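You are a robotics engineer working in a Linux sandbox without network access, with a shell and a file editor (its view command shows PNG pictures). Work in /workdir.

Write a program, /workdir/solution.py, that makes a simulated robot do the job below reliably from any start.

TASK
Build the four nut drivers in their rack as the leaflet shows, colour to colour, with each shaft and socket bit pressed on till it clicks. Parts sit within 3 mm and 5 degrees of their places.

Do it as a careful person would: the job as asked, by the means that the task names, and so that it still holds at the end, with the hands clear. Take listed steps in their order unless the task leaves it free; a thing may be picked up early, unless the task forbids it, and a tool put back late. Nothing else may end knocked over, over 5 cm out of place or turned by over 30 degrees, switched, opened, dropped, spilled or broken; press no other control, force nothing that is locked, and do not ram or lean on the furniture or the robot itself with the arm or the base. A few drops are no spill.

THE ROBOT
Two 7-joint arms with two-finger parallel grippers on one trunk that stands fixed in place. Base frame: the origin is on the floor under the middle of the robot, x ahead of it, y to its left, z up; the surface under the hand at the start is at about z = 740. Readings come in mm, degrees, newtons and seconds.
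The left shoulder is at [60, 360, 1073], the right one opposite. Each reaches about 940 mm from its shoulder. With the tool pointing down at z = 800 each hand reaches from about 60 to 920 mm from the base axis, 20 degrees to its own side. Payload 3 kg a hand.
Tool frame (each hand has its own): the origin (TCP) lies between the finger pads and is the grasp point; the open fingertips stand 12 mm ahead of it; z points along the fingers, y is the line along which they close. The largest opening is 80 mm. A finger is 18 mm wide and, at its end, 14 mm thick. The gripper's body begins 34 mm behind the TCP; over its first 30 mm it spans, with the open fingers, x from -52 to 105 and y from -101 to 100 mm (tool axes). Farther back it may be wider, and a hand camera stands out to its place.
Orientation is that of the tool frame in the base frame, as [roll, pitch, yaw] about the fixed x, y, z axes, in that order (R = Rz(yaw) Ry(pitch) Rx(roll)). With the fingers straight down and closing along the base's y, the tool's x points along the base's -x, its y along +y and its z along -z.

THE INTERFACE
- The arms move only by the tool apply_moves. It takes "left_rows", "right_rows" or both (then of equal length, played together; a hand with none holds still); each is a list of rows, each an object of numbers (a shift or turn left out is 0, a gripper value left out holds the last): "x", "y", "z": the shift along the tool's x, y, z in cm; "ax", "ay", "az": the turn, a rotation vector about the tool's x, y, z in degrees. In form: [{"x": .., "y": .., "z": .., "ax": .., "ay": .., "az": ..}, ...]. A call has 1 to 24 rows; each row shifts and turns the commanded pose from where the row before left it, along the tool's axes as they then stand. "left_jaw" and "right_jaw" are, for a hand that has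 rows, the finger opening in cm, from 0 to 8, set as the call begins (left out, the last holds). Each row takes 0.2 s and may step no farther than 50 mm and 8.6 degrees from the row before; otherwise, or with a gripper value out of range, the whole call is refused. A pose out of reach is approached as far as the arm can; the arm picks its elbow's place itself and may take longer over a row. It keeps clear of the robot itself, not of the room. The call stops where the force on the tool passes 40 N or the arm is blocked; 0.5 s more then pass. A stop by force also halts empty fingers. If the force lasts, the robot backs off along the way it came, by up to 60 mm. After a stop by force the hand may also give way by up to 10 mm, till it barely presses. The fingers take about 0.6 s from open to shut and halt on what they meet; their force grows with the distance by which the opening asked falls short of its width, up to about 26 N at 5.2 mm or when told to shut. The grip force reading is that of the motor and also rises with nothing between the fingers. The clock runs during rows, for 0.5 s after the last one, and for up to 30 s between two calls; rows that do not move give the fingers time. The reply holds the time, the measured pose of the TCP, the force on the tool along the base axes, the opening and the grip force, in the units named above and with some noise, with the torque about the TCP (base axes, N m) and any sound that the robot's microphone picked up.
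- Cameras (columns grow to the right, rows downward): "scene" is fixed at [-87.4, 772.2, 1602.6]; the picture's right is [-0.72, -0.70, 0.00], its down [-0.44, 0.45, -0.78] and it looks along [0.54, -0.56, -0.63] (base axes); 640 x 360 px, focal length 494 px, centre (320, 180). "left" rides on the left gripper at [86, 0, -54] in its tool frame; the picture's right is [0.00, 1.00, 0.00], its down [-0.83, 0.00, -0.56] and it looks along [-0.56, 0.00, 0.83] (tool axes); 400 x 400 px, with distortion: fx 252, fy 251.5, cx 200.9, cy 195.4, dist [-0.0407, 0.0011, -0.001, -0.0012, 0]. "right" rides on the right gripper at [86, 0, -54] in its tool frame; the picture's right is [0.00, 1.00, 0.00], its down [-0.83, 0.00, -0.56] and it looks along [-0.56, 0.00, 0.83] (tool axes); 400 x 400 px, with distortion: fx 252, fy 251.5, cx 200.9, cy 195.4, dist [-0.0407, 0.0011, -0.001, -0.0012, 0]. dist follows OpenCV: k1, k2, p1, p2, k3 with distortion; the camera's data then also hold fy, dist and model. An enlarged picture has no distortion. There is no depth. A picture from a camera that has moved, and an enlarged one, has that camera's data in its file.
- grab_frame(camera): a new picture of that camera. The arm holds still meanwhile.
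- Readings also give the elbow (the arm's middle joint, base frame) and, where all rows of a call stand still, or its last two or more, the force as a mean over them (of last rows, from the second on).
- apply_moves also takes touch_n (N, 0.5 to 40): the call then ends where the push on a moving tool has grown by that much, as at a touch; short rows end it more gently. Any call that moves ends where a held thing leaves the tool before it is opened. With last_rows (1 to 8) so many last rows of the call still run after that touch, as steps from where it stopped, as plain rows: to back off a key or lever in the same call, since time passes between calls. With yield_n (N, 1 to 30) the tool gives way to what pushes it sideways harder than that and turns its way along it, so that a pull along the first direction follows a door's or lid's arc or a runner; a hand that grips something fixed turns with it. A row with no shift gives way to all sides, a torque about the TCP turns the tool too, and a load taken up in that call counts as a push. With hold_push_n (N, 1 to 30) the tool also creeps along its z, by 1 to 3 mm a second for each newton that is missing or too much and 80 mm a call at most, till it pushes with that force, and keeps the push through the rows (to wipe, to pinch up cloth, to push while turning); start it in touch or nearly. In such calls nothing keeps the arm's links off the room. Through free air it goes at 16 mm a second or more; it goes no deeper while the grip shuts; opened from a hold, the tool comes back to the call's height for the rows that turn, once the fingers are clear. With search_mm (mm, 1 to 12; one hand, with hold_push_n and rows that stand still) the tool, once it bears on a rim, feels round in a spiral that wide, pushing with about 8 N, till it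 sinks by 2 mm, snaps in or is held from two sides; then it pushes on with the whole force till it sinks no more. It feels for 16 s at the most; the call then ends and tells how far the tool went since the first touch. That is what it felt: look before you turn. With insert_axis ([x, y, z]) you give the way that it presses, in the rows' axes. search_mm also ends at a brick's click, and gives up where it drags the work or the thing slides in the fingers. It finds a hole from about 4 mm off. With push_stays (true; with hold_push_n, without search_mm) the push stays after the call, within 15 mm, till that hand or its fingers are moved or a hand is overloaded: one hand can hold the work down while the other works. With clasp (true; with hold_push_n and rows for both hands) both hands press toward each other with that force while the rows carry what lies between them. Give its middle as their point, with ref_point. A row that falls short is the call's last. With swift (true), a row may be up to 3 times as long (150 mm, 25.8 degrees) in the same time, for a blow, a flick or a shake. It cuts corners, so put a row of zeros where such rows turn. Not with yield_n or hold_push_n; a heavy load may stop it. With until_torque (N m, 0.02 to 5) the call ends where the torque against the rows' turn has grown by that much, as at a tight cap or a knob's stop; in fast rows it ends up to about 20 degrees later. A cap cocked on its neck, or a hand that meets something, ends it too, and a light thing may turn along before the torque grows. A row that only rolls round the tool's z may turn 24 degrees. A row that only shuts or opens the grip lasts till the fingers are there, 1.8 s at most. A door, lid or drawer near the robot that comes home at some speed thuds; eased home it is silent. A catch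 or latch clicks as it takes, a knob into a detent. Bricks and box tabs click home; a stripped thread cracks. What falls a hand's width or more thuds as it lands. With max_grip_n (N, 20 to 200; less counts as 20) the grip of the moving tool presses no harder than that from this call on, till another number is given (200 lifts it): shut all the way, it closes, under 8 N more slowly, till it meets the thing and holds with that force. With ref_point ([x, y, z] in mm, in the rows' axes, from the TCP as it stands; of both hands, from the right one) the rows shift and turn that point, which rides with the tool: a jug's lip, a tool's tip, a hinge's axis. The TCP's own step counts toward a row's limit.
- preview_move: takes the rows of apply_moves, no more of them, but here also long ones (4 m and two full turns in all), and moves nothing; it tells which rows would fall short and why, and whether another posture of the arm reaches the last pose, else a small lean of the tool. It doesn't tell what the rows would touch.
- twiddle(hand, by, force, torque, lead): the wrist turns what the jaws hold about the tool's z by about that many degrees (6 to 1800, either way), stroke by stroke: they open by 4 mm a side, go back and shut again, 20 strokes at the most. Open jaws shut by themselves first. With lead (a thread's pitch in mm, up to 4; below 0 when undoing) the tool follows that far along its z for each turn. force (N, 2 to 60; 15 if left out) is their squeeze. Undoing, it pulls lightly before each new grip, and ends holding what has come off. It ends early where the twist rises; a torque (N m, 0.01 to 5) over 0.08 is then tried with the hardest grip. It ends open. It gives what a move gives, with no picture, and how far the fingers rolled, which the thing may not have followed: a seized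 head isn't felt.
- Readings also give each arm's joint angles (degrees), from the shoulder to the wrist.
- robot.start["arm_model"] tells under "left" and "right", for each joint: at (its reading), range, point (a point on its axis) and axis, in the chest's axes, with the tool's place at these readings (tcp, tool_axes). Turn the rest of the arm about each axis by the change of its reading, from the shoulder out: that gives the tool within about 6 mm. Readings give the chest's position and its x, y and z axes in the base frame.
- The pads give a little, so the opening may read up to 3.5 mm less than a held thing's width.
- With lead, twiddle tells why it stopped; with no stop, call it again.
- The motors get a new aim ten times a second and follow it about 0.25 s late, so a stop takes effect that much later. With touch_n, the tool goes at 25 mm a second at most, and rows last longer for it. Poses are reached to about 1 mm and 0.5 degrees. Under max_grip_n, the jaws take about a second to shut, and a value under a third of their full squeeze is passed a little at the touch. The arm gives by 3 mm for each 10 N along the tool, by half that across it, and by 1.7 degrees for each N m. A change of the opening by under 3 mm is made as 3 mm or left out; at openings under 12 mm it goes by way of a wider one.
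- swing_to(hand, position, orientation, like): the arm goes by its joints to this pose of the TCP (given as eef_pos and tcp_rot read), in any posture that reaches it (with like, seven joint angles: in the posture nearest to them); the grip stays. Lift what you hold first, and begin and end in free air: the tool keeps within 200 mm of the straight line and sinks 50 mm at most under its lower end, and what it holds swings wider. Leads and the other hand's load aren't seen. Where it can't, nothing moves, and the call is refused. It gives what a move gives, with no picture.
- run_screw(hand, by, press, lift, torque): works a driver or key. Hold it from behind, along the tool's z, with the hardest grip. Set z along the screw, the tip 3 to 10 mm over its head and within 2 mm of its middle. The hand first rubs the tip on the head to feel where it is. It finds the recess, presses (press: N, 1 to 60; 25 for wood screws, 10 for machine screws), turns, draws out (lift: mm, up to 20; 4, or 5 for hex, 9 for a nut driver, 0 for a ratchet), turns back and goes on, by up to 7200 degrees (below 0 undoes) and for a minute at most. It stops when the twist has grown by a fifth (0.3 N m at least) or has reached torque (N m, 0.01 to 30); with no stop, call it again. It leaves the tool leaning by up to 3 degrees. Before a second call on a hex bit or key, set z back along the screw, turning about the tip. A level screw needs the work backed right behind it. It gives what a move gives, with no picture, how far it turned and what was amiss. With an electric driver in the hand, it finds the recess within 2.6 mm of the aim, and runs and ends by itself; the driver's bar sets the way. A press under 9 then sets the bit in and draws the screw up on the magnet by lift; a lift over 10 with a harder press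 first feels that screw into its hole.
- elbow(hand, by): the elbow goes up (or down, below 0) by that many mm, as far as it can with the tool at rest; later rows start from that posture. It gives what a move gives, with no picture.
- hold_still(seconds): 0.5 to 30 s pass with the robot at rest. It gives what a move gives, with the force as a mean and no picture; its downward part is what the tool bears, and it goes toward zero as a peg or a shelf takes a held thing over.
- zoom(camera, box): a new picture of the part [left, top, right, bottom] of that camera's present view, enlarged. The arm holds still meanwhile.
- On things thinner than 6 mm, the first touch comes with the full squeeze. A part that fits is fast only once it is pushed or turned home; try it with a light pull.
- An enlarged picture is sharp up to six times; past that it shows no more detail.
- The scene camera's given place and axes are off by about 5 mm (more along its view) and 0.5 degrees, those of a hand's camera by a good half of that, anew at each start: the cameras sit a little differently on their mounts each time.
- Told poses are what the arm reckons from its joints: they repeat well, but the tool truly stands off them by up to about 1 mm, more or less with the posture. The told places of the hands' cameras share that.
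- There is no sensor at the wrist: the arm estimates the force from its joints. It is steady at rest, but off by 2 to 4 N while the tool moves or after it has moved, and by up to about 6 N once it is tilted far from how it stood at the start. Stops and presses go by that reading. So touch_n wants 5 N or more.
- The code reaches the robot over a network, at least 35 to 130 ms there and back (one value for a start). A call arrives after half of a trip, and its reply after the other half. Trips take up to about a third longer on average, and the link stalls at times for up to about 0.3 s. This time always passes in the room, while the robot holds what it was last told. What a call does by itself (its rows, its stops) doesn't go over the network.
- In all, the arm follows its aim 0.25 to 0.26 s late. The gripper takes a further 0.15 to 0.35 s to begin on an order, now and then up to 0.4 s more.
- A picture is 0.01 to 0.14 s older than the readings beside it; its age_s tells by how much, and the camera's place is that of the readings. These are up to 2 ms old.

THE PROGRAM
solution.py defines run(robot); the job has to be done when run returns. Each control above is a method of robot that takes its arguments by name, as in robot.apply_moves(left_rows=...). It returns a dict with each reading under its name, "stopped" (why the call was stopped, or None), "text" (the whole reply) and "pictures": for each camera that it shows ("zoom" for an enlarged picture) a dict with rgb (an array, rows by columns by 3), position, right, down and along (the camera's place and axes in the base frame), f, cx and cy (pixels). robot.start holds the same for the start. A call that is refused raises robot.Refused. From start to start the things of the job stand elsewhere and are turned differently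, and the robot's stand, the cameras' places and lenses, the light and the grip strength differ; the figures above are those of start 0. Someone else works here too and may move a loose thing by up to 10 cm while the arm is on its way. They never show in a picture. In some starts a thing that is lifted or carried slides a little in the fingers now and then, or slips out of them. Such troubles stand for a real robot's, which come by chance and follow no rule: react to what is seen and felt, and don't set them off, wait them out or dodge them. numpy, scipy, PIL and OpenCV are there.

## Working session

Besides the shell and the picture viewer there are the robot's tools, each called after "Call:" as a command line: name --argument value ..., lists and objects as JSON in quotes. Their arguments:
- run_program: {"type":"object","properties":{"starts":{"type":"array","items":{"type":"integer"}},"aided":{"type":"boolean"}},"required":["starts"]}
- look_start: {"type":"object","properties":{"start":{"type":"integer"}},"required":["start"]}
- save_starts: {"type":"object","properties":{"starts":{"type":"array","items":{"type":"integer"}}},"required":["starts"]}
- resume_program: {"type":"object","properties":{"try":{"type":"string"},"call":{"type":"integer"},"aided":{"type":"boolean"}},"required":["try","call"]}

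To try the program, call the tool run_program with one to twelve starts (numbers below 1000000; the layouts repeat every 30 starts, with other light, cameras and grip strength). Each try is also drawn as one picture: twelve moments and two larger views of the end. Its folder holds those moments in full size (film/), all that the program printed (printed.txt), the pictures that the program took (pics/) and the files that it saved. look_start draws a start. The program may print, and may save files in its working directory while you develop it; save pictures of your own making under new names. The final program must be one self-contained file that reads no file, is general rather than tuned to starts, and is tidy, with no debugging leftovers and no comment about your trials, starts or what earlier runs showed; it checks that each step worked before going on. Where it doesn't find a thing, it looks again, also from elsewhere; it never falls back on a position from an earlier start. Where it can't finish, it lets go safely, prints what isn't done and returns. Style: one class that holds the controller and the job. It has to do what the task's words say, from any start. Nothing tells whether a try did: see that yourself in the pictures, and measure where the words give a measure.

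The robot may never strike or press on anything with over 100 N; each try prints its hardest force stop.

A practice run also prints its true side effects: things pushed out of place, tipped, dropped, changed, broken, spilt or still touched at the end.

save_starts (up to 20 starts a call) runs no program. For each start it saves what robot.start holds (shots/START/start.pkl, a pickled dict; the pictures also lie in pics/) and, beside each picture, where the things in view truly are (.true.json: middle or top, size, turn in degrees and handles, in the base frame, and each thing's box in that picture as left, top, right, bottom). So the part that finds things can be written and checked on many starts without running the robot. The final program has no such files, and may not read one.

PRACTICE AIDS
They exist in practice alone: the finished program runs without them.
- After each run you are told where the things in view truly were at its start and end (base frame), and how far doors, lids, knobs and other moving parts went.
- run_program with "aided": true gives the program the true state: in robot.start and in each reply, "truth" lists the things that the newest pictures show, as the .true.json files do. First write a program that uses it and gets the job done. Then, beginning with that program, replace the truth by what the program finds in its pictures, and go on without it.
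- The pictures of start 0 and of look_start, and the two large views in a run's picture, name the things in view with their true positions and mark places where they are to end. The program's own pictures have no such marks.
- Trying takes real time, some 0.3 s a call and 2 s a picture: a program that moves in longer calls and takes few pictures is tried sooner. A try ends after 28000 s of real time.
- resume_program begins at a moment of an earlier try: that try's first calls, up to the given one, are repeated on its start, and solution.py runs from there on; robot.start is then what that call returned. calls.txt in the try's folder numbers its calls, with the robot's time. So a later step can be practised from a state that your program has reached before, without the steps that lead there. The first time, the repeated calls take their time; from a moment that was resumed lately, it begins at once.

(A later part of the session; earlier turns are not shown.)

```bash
        v = super().view(hand, picture); v.n = s.nv; v.hand = hand; s.nv += 1
        d = dict(vars(v)); d['rgb'] = cv2.imencode('.png', v.rgb.astype(np.uint8))[1]; d['channels'] = {}
        d['world'] = s.state()
        pickle.dump(d, open('v%03d.pkl' % v.n, 'wb'))
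        return v
    def state(s):
        return {k: getattr(s, k) for k in ('board', 'rack', 'clutter', 'held', 'parts', 'lens', 'aim', 'chain')} | {'now': {k: v for k, v in s.now.items() if k != 'pictures'}}
    def log(s, tag, *a):
        tr = ''
        for x in a[:1]:
            if isinstance(x, SimpleNamespace) and hasattr(x, 'kind'):
                t = s.robot.truth.get('%s %s %s' % (x.colour, 'socket' if x.kind == 'bit' else 'driver', x.kind))
                if t and x.pose is not None: tr = ' TRUE %s tilt %s err %s' % (t['centre'], t['tilt'], ends(x).mean(0) - t['centre'])
        print('#%d v%d t%.0f %s:' % (s.robot.n, s.nv - 1, s.now['t'], tag), *[fmt(x) for x in a], tr, flush=True)
    def say(s, h, tag=''):
        n = s.now; s.log(tag, h, n[h + '_eef_pos'], n[h + '_tcp_rot'], 'F', n[h + '_contact_force'], 'w', n[h + '_width'], 'J', np.round(n[h + '_joint angles']).astype(int), s.sounds, n['stopped'] or '')
    def travel(s, hand, goal):
        n = s.robot.n
        try: super().travel(hand, goal)
        finally:
            if s.robot.n > n:
                q, m = postures(s.chain[hand], some(goal, None)); d = np.degrees(s.joints(hand) - q)[0]
                if abs(d).max() > 25 or s.now['stopped']: s.say(hand, '  travel (IK diff %s, margin %d)' % (d.round(), m[0]))
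E
cat > x4.py <<'E'
def run(robot):
    d = Dev(robot)
    d.survey()
    print({h: d.lens[h].trim for h in SIDE})
    d.log('board', d.board, d.robot.truth.get('driver board'))
    d.log('rack', d.rack, d.robot.truth.get('driver rack'))
    d.log('leaf', d.robot.truth.get('nut driver leaflet'), d.robot.truth.get('yellow t-shirt'), d.clutter[:, 0].round())
    for p in d.parts.values(): d.log('end', p)
    pickle.dump(d.state(), open('state.pkl', 'wb'))
E
cat > vt.py <<'E'
import json,time,pickle,glob
for _f in sorted(glob.glob('/workdir/src/*.py')): pass
exec(''.join(open(_f).read() for _f in sorted(glob.glob('/workdir/src/*.py')))+open('/workdir/dev.py').read())
np.set_printoptions(precision=2,suppress=True,linewidth=170)
def draw(view,things,S=2):
    I=cv2.resize(np.ascontiguousarray(view.rgb[...,::-1]).astype(np.uint8),None,fx=S,fy=S,interpolation=cv2.INTER_CUBIC)
    e=view.eye; view.eye=getattr(view,'fitted_eye',e)
    for t in things:
        _,_,px,ac,_=outline(t,view,things)
        for p in px: cv2.circle(I,tuple(int(round(v)) for v in ((p+.5)*S-.5)*4),4,(255,255,255) if t.colour!='dark' else (0,255,0),-1,cv2.LINE_AA,2)
    view.eye=e
    return I
def wire(I,view,S,col=(255,0,255),k=1):
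    sg=np.column_stack(grid(*[(-1,1)]*3))
    for s in S:
        c=s[0]+sg*s[1]@s[2:]
        if ((c-view.eye)@view.axes[2]).min()<10: continue
        p=(project(view,c)*k).round().astype(int)
        for i in range(8):
            for b in (1,2,4):
                if not i&b: cv2.line(I,tuple(map(int,p[i])),tuple(map(int,p[i|b])),col,1,cv2.LINE_AA)
    return I
def tile(ims,cols,out='/tmp/m.png'):
    while len(ims)%cols: ims.append(np.zeros_like(ims[0]))
    cv2.imwrite(out,np.vstack([np.hstack(ims[i:i+cols]) for i in range(0,len(ims),cols)]))
def rundir(run): return glob.glob('/workdir/runs/%03d_*'%run)[0]
def V(run,n):
    d=pickle.load(open(rundir(run)+'/v%03d.pkl'%n,'rb')); d['rgb']=cv2.imdecode(d['rgb'],1).astype(np.float32); return SimpleNamespace(**d)
def bgr(v): return np.ascontiguousarray(v.rgb[...,::-1]).astype(np.uint8)
def offline(state):
    b=Builder.__new__(Builder); b.__dict__.update(state); b.log=lambda tag,*a: print(tag,*[fmt(x) for x in a]); b.sounds=''; return b
def label(I,t):
    cv2.putText(I,str(t),(4,16),0,.55,(0,0,0),3); cv2.putText(I,str(t),(4,16),0,.55,(255,255,255),1); return I
if __name__=='__main__':
    import sys
    run=int(sys.argv[1]); cols=int(sys.argv[2]); ns=[]
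    for a in sys.argv[3:]:
        ns+=list(range(int(a.split('-')[0]),int(a.split('-')[-1])+1))
    tile([label(bgr(V(run,n)),'%d %s'%(n,V(run,n).hand)) for n in ns],cols)
E
./mk.sh x4.py; df -h /workdir | tail -1
```

```text
/dev/vda        252G  1.6G   80G   2% /
```

Call:
run_program --starts '[1]' --aided true

```text
start 1: the program ran to its end; ended at 106 s after 53 calls; force stops 0; side effects: none; picture: runs/018_start1/film.png
truly, at the start (base frame, mm): red driver handle middle [630.0, -245.0, 762.0], turned -90.0 degrees; yellow driver handle middle [630.0, 240.0, 762.0], turned -90.0 degrees; green driver handle middle [630.0, -180.0, 762.0], turned -90.0 degrees; blue driver handle middle [630.0, 305.0, 762.0], turned -90.0 degrees; red driver shaft middle [520.0, 190.0, 800.0], turned -90.0 degrees; red socket bit middle [556.0, 118.0, 755.0], turned -76.0 degrees; yellow driver shaft middle [520.0, 90.0, 800.0], turned -90.0 degrees; yellow socket bit middle [567.0, -50.0, 756.0], turned 138.0 degrees; green driver shaft middle [520.0, 240.0, 800.0], turned -90.0 degrees; green socket bit middle [466.0, 243.0, 748.0], turned 105.0 degrees; blue driver shaft middle [520.0, 140.0, 800.0], turned -90.0 degrees; blue socket bit middle [705.0, -175.0, 758.0], turned -51.0 degrees; driver rack middle [645.0, 30.0, 772.0], turned -90.0 degrees; driver board middle [600.0, 30.0, 762.0], turned -90.0 degrees; nut driver leaflet middle [884.0, 83.0, 873.0], turned -95.0 degrees
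truly, at the end (base frame, mm): red driver handle middle [630.0, -245.0, 762.0], turned -90.0 degrees; yellow driver handle middle [630.0, 240.0, 762.0], turned -90.0 degrees; green driver handle middle [630.0, -180.0, 762.0], turned -90.0 degrees; blue driver handle middle [630.0, 305.0, 762.0], turned -90.0 degrees; red driver shaft middle [520.0, 190.0, 800.0], turned -90.0 degrees; red socket bit middle [556.0, 118.0, 755.0], turned -76.0 degrees; yellow driver shaft middle [520.0, 90.0, 800.0], turned -90.0 degrees; yellow socket bit middle [567.0, -50.0, 756.0], turned 138.0 degrees; green driver shaft middle [520.0, 240.0, 800.0], turned -90.0 degrees; green socket bit middle [466.0, 243.0, 748.0], turned 105.0 degrees; blue driver shaft middle [520.0, 140.0, 800.0], turned -90.0 degrees; blue socket bit middle [705.0, -175.0, 758.0], turned -51.0 degrees; driver rack middle [645.0, 30.0, 772.0], turned -90.0 degrees; driver board middle [600.0, 30.0, 762.0], turned -90.0 degrees; nut driver leaflet middle [884.0, 83.0, 873.0], turned -95.0 degrees; yellow t-shirt middle [873.0, -420.0, 772.0], its own corners (two of the hem, then the upper outer ends) [[794.0, -425.0, 741.0], [866.0, -416.0, 741.0], [922.0, -519.0, 741.0], [818.0, -343.0, 741.0]], the middle of its top edge [957.0, -443.0, 745.0], 20% lying open
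, 'tilt': 0, 'foot_top_z': [740.0, 1005.0]} {'name': 'yellow t-shirt', 'centre': [873.0, -420.0, 772.0], 'corners': [[773.0, -369.0, 743.0], [921.0, -538.0, 748.0], [972.0, -464.0, 742.0], [803.0, -321.0, 743.0]], 'top_z': 851.0, 'own_corners': [[794.0, -425.0, 741.0], [866.0, -416.0, 741.0], [922.0, -519.0, 741.0], [818.0, -343.0, 741.0]], 'lies_open': 0.2, 'neck': [957.0, -443.0, 745.0]} [[ 852.   79.  875.]
 [ 916.   74.  800.]
 [ 798. -411.  772.]
 [ 798. -371.  772.]
 [ 799. -331.  772.]
 [ 838. -452.  772.]
 [ 838. -412.  772.]
 [ 838. -372.  772.]
 [ 878. -492.  772.]
 [ 878. -452.  772.]
 [ 878. -412.  772.]
 [ 878. -372.  772.]
 [ 918. -452.  772.]
 [ 918. -412.  772.]
 [ 958. -452.  772.]
 [ 958. -412.  772.]] 
#53 v25 t106 end: <red handle loose [ 628.63 -241.46  761.96] ax [ 1. -0. -0.] m [0.68]>  TRUE [630.0, -245.0, 762.0] tilt 90 err [-1.37  3.54 -0.04]
#53 v25 t106 end: <yellow handle loose [629.9  238.22 761.98] ax [ 1. -0.  0.] m [0.69]>  TRUE [630.0, 240.0, 762.0] tilt 90 err [-0.1  -1.78 -0.02]
#53 v25 t106 end: <green handle loose [ 627.96 -176.93  761.97] ax [ 1. -0. -0.] m [0.71]>  TRUE [630.0, -180.0, 762.0] tilt 90 err [-2.04  3.07 -0.03]
#53 v25 t106 end: <blue handle loose [632.48 303.1  761.98] ax [ 1. -0. -0.] m [0.69]>  TRUE [630.0, 305.0, 762.0] tilt 90 err [ 2.48 -1.9  -0.02]
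#53 v25 t106 end: <red shaft loose [519.96 188.64 799.  ] ax [-0.  0.  1.] m [0.67]>  TRUE [520.0, 190.0, 800.0] tilt 0 err [-0.04 -1.36  0.  ]
#53 v25 t106 end: <yellow shaft loose [520.12  87.76 799.01] ax [-0.  0.  1.] m [0.82]>  TRUE [520.0, 90.0, 800.0] tilt 0 err [ 0.12 -2.24  0.01]
#53 v25 t106 end: <green shaft loose [520.71 239.86 798.68] ax [-0.01 -0.02  1.  ] m [None]>  TRUE [520.0, 240.0, 800.0] tilt 0 err [ 0.7  -0.16 -0.32]
#53 v25 t106 end: <blue shaft loose [519.99 135.76 799.01] ax [0. 0. 1.] m [0.63]>  TRUE [520.0, 140.0, 800.0] tilt 0 err [-0.01 -4.24  0.01]
#53 v25 t106 end: <red bit loose [556.71 119.24 755.1 ] ax [ 0.09 -1.    0.  ] m []>  TRUE [556.0, 118.0, 755.0] tilt 90 err [ 0.84 -0.26  0.1 ]
#53 v25 t106 end: <yellow bit loose [567.82 -47.97 752.98] ax [-0.79  0.61 -0.  ] m []>  TRUE [567.0, -50.0, 756.0] tilt 90 err [-0.37  2.94 -3.02]
#53 v25 t106 end: <green bit loose [465.59 241.04 747.65] ax [0.62 0.78 0.  ] m []>  TRUE [466.0, 243.0, 748.0] tilt 90 err [ 0.53 -0.78 -0.35]
#53 v25 t106 end: <blue bit loose [ 703.64 -170.78  758.1 ] ax [ 0.61 -0.79 -0.  ] m []>  TRUE [705.0, -175.0, 758.0] tilt 90 err [-0.44  3.03  0.1 ]
```

```bash
cd /workdir; cut -c1-330 runs/018_start1/printed.txt | head -60; python vt.py 18 5 4-23
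```

```text
#12 v5 t17 board: ([599.   29.5 749. ] [0. 0. 0.]) 5.71 
#15 v7 t21 refit: <yellow handle unseen [629.9  238.22 761.98] ax [ 1. -0.  0.] m [0.69]> ([583.  239.5 762. ] [-90. -90. -90.])  TRUE [630.0, 240.0, 762.0] tilt 90 err [-0.1  -1.78 -0.02]
#15 v7 t21 refit: <blue handle unseen [632.48 303.1  761.98] ax [ 1. -0. -0.] m [0.69]> ([583.  304.5 762. ] [-90. -90. -90.])  TRUE [630.0, 305.0, 762.0] tilt 90 err [ 2.48 -1.9  -0.02]
#15 v7 t21 refit: <red shaft unseen [519.96 188.64 799.  ] ax [-0.  0.  1.] m [0.67]> ([519.  189.5 752. ] [0. 0. 0.])  TRUE [520.0, 190.0, 800.0] tilt 0 err [-0.04 -1.36  0.  ]
#15 v7 t21 refit: <yellow shaft unseen [520.12  87.76 799.01] ax [-0.  0.  1.] m [0.82]> ([519.   89.5 752. ] [0. 0. 0.])  TRUE [520.0, 90.0, 800.0] tilt 0 err [ 0.12 -2.24  0.01]
#15 v7 t21 refit: <green shaft unseen [519.  239.5 799. ] ax [0. 0. 1.] m [None]> ([519.  239.5 752. ] [0. 0. 0.])  TRUE [520.0, 240.0, 800.0] tilt 0 err [-1.  -0.5  0. ]
#15 v7 t21 refit: <blue shaft unseen [519.99 135.76 799.01] ax [0. 0. 1.] m [0.63]> ([519.  139.5 752. ] [0. 0. 0.])  TRUE [520.0, 140.0, 800.0] tilt 0 err [-0.01 -4.24  0.01]
#18 v9 t23 refit: <red handle unseen [ 628.63 -241.46  761.96] ax [ 1. -0. -0.] m [0.68]> ([ 583.  -245.5  762. ] [-90. -90. -90.])  TRUE [630.0, -245.0, 762.0] tilt 90 err [-1.37  3.54 -0.04]
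#18 v9 t23 refit: <green handle unseen [ 627.96 -176.93  761.97] ax [ 1. -0. -0.] m [0.71]> ([ 583.  -180.5  762. ] [-90. -90. -90.])  TRUE [630.0, -180.0, 762.0] tilt 90 err [-2.04  3.07 -0.03]
#18 v9 t23 pairs: [[[30 210 13] [629.9  238.22 761.98]] [[30 275 13] [632.48 303.1  761.98]] [[-80 160 50] [519.96 188.64 799.  ]] [[-80 60 50] [520.12  87.76 799.01]] [[-80 110 50] [519.99 135.76 799.01]] [[30 -275 13] [ 628.63 -241.46  761.96]] [[30 -210 13] [ 627.96 -176.93  761.97]]] 
#22 v11 t32 rack: ([644.65  28.31 749.  ] [0. 0. 0.]) [0.76] 
#22 v11 t32 leaflet: ([786.21  84.56 740.  ] [ 0.   0.  -4.5]) 2.24 
#22 v11 t32 strays: <green shaft unseen [519.  239.5 799. ] ax [0. 0. 1.] m [None]> [[1.58 [473.9  229.92 757.  ]]]  TRUE [520.0, 240.0, 800.0] tilt 0 err [-1.  -0.5  0. ]
#26 v13 t40 identify: <green bit  [465.72 241.02 747.25] ax [-0.62 -0.79 -0.02] m [0.93, 0.88]> [[h 0.06] [h 0.16] [h 0.06] [h 0.05] [h 0.04] [h 0.08] [h 0.01] [h 0.07] [h 0.07] [h 0.13] [h 0.07] [s 0.33] [s 0.38] [s 0.45] [s 0.14] [s 0.13] [s 0.29] [s 0.13] [s 0.20] [b 0.88] [b 0.36] [b 0.91] [b 0.32] [b 0.24] [b 0.50] [b 0.24]
#26 v13 t40 found: <green bit loose [465.59 241.04 747.65] ax [0.62 0.78 0.  ] m []>  TRUE [466.0, 243.0, 748.0] tilt 90 err [ 0.53 -0.78 -0.35]
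#26 v13 t40 strays: <green shaft unseen [519.  239.5 799. ] ax [0. 0. 1.] m [None]> []  TRUE [520.0, 240.0, 800.0] tilt 0 err [-1.  -0.5  0. ]
#26 v13 t40 strays: <green shaft unseen [519.  239.5 799. ] ax [0. 0. 1.] m [None]> []  TRUE [520.0, 240.0, 800.0] tilt 0 err [-1.  -0.5  0. ]
#26 v13 t40 strays: <green shaft unseen [519.  239.5 799. ] ax [0. 0. 1.] m [None]> []  TRUE [520.0, 240.0, 800.0] tilt 0 err [-1.  -0.5  0. ]
#26 v13 t40 strays: <green shaft unseen [519.  239.5 799. ] ax [0. 0. 1.] m [None]> []  TRUE [520.0, 240.0, 800.0] tilt 0 err [-1.  -0.5  0. ]
#28 v14 t45 strays: <green shaft unseen [519.  239.5 799. ] ax [0. 0. 1.] m [None]> [[1.80 [528.69 236.85 757.  ]]]  TRUE [520.0, 240.0, 800.0] tilt 0 err [-1.  -0.5  0. ]
#32 v16 t51 strays: <green shaft unseen [519.  239.5 799. ] ax [0. 0. 1.] m [None]> [[1.08 [533.05 249.91 757.  ]]]  TRUE [520.0, 240.0, 800.0] tilt 0 err [-1.  -0.5  0. ]
#34 v17 t54 strays: <green shaft unseen [519.  239.5 799. ] ax [0. 0. 1.] m [None]> [[0.91 [532.49 218.2  757.  ]]]  TRUE [520.0, 240.0, 800.0] tilt 0 err [-1.  -0.5  0. ]
#38 v19 t61 identify: <green shaft  [520.71 239.85 798.58] ax [-0.   -0.02  1.  ] m [0.95, 0.77]> [[h 0.00] [h 0.16] [h 0.04] [h 0.03] [h 0.02] [h 0.02] [h 0.02] [h 0.03] [h 0.00] [h 0.12] [h 0.07] [s 0.48] [s 0.86] [s 0.27] [s 0.06] [s 0.05] [s 0.26] [s 0.06] [s 0.29] [b 0.30] [b 0.40] [b 0.20] [b 0.20] [b 0.33] [b 0.28] [b 0.2
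#38 v19 t61 found: <green shaft loose [520.71 239.86 798.68] ax [-0.01 -0.02  1.  ] m [None]>  TRUE [520.0, 240.0, 800.0] tilt 0 err [ 0.7  -0.16 -0.32]
#38 v19 t61 strays: <red bit unseen None ax None m []> [[0.49 [556.77 118.67 757.  ]]] 
#43 v21 t77 identify: <red bit  [556.86 119.66 753.38] ax [-0.09  1.    0.01] m [0.93, 0.81]> [[h 0.06] [h 0.10] [h 0.00] [h 0.00] [h 0.03] [h 0.06] [h 0.04] [h 0.00] [h 0.06] [h 0.19] [h 0.00] [s 0.51] [s 0.23] [s 0.39] [s 0.20] [s 0.23] [s 0.11] [s 0.15] [s 0.17] [b 0.74] [b 0.32] [b 0.87] [b 0.26] [b 0.24] [b 0.36] [b 0.37] [
#43 v21 t77 found: <red bit loose [556.71 119.24 755.1 ] ax [ 0.09 -1.    0.  ] m []>  TRUE [556.0, 118.0, 755.0] tilt 90 err [ 0.84 -0.26  0.1 ]
#43 v21 t77 strays: <yellow bit unseen None ax None m []> [[0.29 [568.94 -52.62 757.  ]]] 
#49 v23 t96 identify: <yellow bit  [567.88 -47.91 752.8 ] ax [-0.79  0.61 -0.  ] m [0.95, 0.92]> [[h 0.06] [h 0.20] [h 0.06] [h 0.03] [h 0.01] [h 0.05] [h 0.02] [h 0.04] [h 0.05] [h 0.22] [h 0.06] [s 0.36] [s 0.48] [s 0.36] [s 0.18] [s 0.16] [s 0.36] [s 0.15] [s 0.20] [b 0.94] [b 0.37] [b 0.94] [b 0.38] [b 0.27] [b 0.43] [b 0.29
#49 v23 t96 found: <yellow bit loose [567.82 -47.97 752.98] ax [-0.79  0.61 -0.  ] m []>  TRUE [567.0, -50.0, 756.0] tilt 90 err [-0.37  2.94 -3.02]
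#49 v23 t96 strays: <blue bit unseen None ax None m []> [[0.12 [ 708.95 -181.91  757.  ]]] 
#53 v25 t106 identify: <blue bit  [ 703.58 -170.67  757.74] ax [ 0.61 -0.79 -0.03] m [0.88, 0.78]> [[h 0.04] [h 0.18] [h 0.04] [h 0.02] [h 0.02] [h 0.06] [h 0.06] [h 0.01] [h 0.04] [h 0.10] [h 0.04] [s 0.27] [s 0.38] [s 0.19] [s 0.20] [s 0.14] [s 0.40] [s 0.14] [s 0.21] [b 0.25] [b 0.35] [b 0.27] [b 0.21] [b 0.26] [b 0.83] [b 0.
#53 v25 t106 found: <blue bit loose [ 703.64 -170.78  758.1 ] ax [ 0.61 -0.79 -0.  ] m []>  TRUE [705.0, -175.0, 758.0] tilt 90 err [-0.44  3.03  0.1 ]
{'left': array([-0.93,  1.2 ,  3.02]), 'right': array([-0.05, -1.67,  1.76])}
#53 v25 t106 board: ([599.71  29.24 749.  ] [ 0.   0.  -0.2]) {'name': 'driver board', 'centre': [600.0, 30.0, 762.0], 'size': [630.0, 240.0, 44.0], 'yaw': -90.0, 'tilt': 0, 'foot_top_z': [740.0, 784.0]} 
#53 v25 t106 rack: ([644.65  28.31 749.  ] [0. 0. 0.]) {'name': 'driver rack', 'centre': [645.0, 30.0, 772.0], 'size': [280.0, 84.0, 46.0], 'yaw': -90.0, 'tilt': 0, 'foot_top_z': [749.0, 795.0]} 
#53 v25 t106 leaf: {'name': 'nut driver leaflet', 'centre': [884.0, 83.0, 873.0], 'size': [420.0, 193.0, 265.0], 'yaw': -95.0, 'tilt': 0, 'foot_top_z': [740.0, 1005.0]} {'name': 'yellow t-shirt', 'centre': [873.0, -420.0, 772.0], 'corners': [[773.0, -369.0, 743.0], [921.0, -538.0, 748.0], [972.0, -464.0, 742.0], [803.0, -321.0, 
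 [ 916.   74.  800.]
 [ 798. -411.  772.]
 [ 798. -371.  772.]
 [ 799. -331.  772.]
 [ 838. -452.  772.]
 [ 838. -412.  772.]
 [ 838. -372.  772.]
 [ 878. -492.  772.]
 [ 878. -452.  772.]
 [ 878. -412.  772.]
 [ 878. -372.  772.]
 [ 918. -452.  772.]
 [ 918. -412.  772.]
 [ 958. -452.  772.]
 [ 958. -412.  772.]] 
#53 v25 t106 end: <red handle loose [ 628.63 -241.46  761.96] ax [ 1. -0. -0.] m [0.68]>  TRUE [630.0, -245.0, 762.0] tilt 90 err [-1.37  3.54 -0.04]
#53 v25 t106 end: <yellow handle loose [629.9  238.22 761.98] ax [ 1. -0.  0.] m [0.69]>  TRUE [630.0, 240.0, 762.0] tilt 90 err [-0.1  -1.78 -0.02]
#53 v25 t106 end: <green handle loose [ 627.96 -176.93  761.97] ax [ 1. -0. -0.] m [0.71]>  TRUE [630.0, -180.0, 762.0] tilt 90 err [-2.04  3.07 -0.03]
#53 v25 t106 end: <blue handle loose [632.48 303.1  761.98] ax [ 1. -0. -0.] m [0.69]>  TRUE [630.0, 305.0, 762.0] tilt 90 err [ 2.48 -1.9  -0.02]
#53 v25 t106 end: <red shaft loose [519.96 188.64 799.  ] ax [-0.  0.  1.] m [0.67]>  TRUE [520.0, 190.0, 800.0] tilt 0 err [-0.04 -1.36  0.  ]
#53 v25 t106 end: <yellow shaft loose [520.12  87.76 799.01] ax [-0.  0.  1.] m [0.82]>  TRUE [520.0, 90.0, 800.0] tilt 0 err [ 0.12 -2.24  0.01]
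#53 v25 t106 end: <green shaft loose [520.71 239.86 798.68] ax [-0.01 -0.02  1.  ] m [None]>  TRUE [520.0, 240.0, 800.0] tilt 0 err [ 0.7  -0.16 -0.32]
#53 v25 t106 end: <blue shaft loose [519.99 135.76 799.01] ax [0. 0. 1.] m [0.63]>  TRUE [520.0, 140.0, 800.0] tilt 0 err [-0.01 -4.24  0.01]
```

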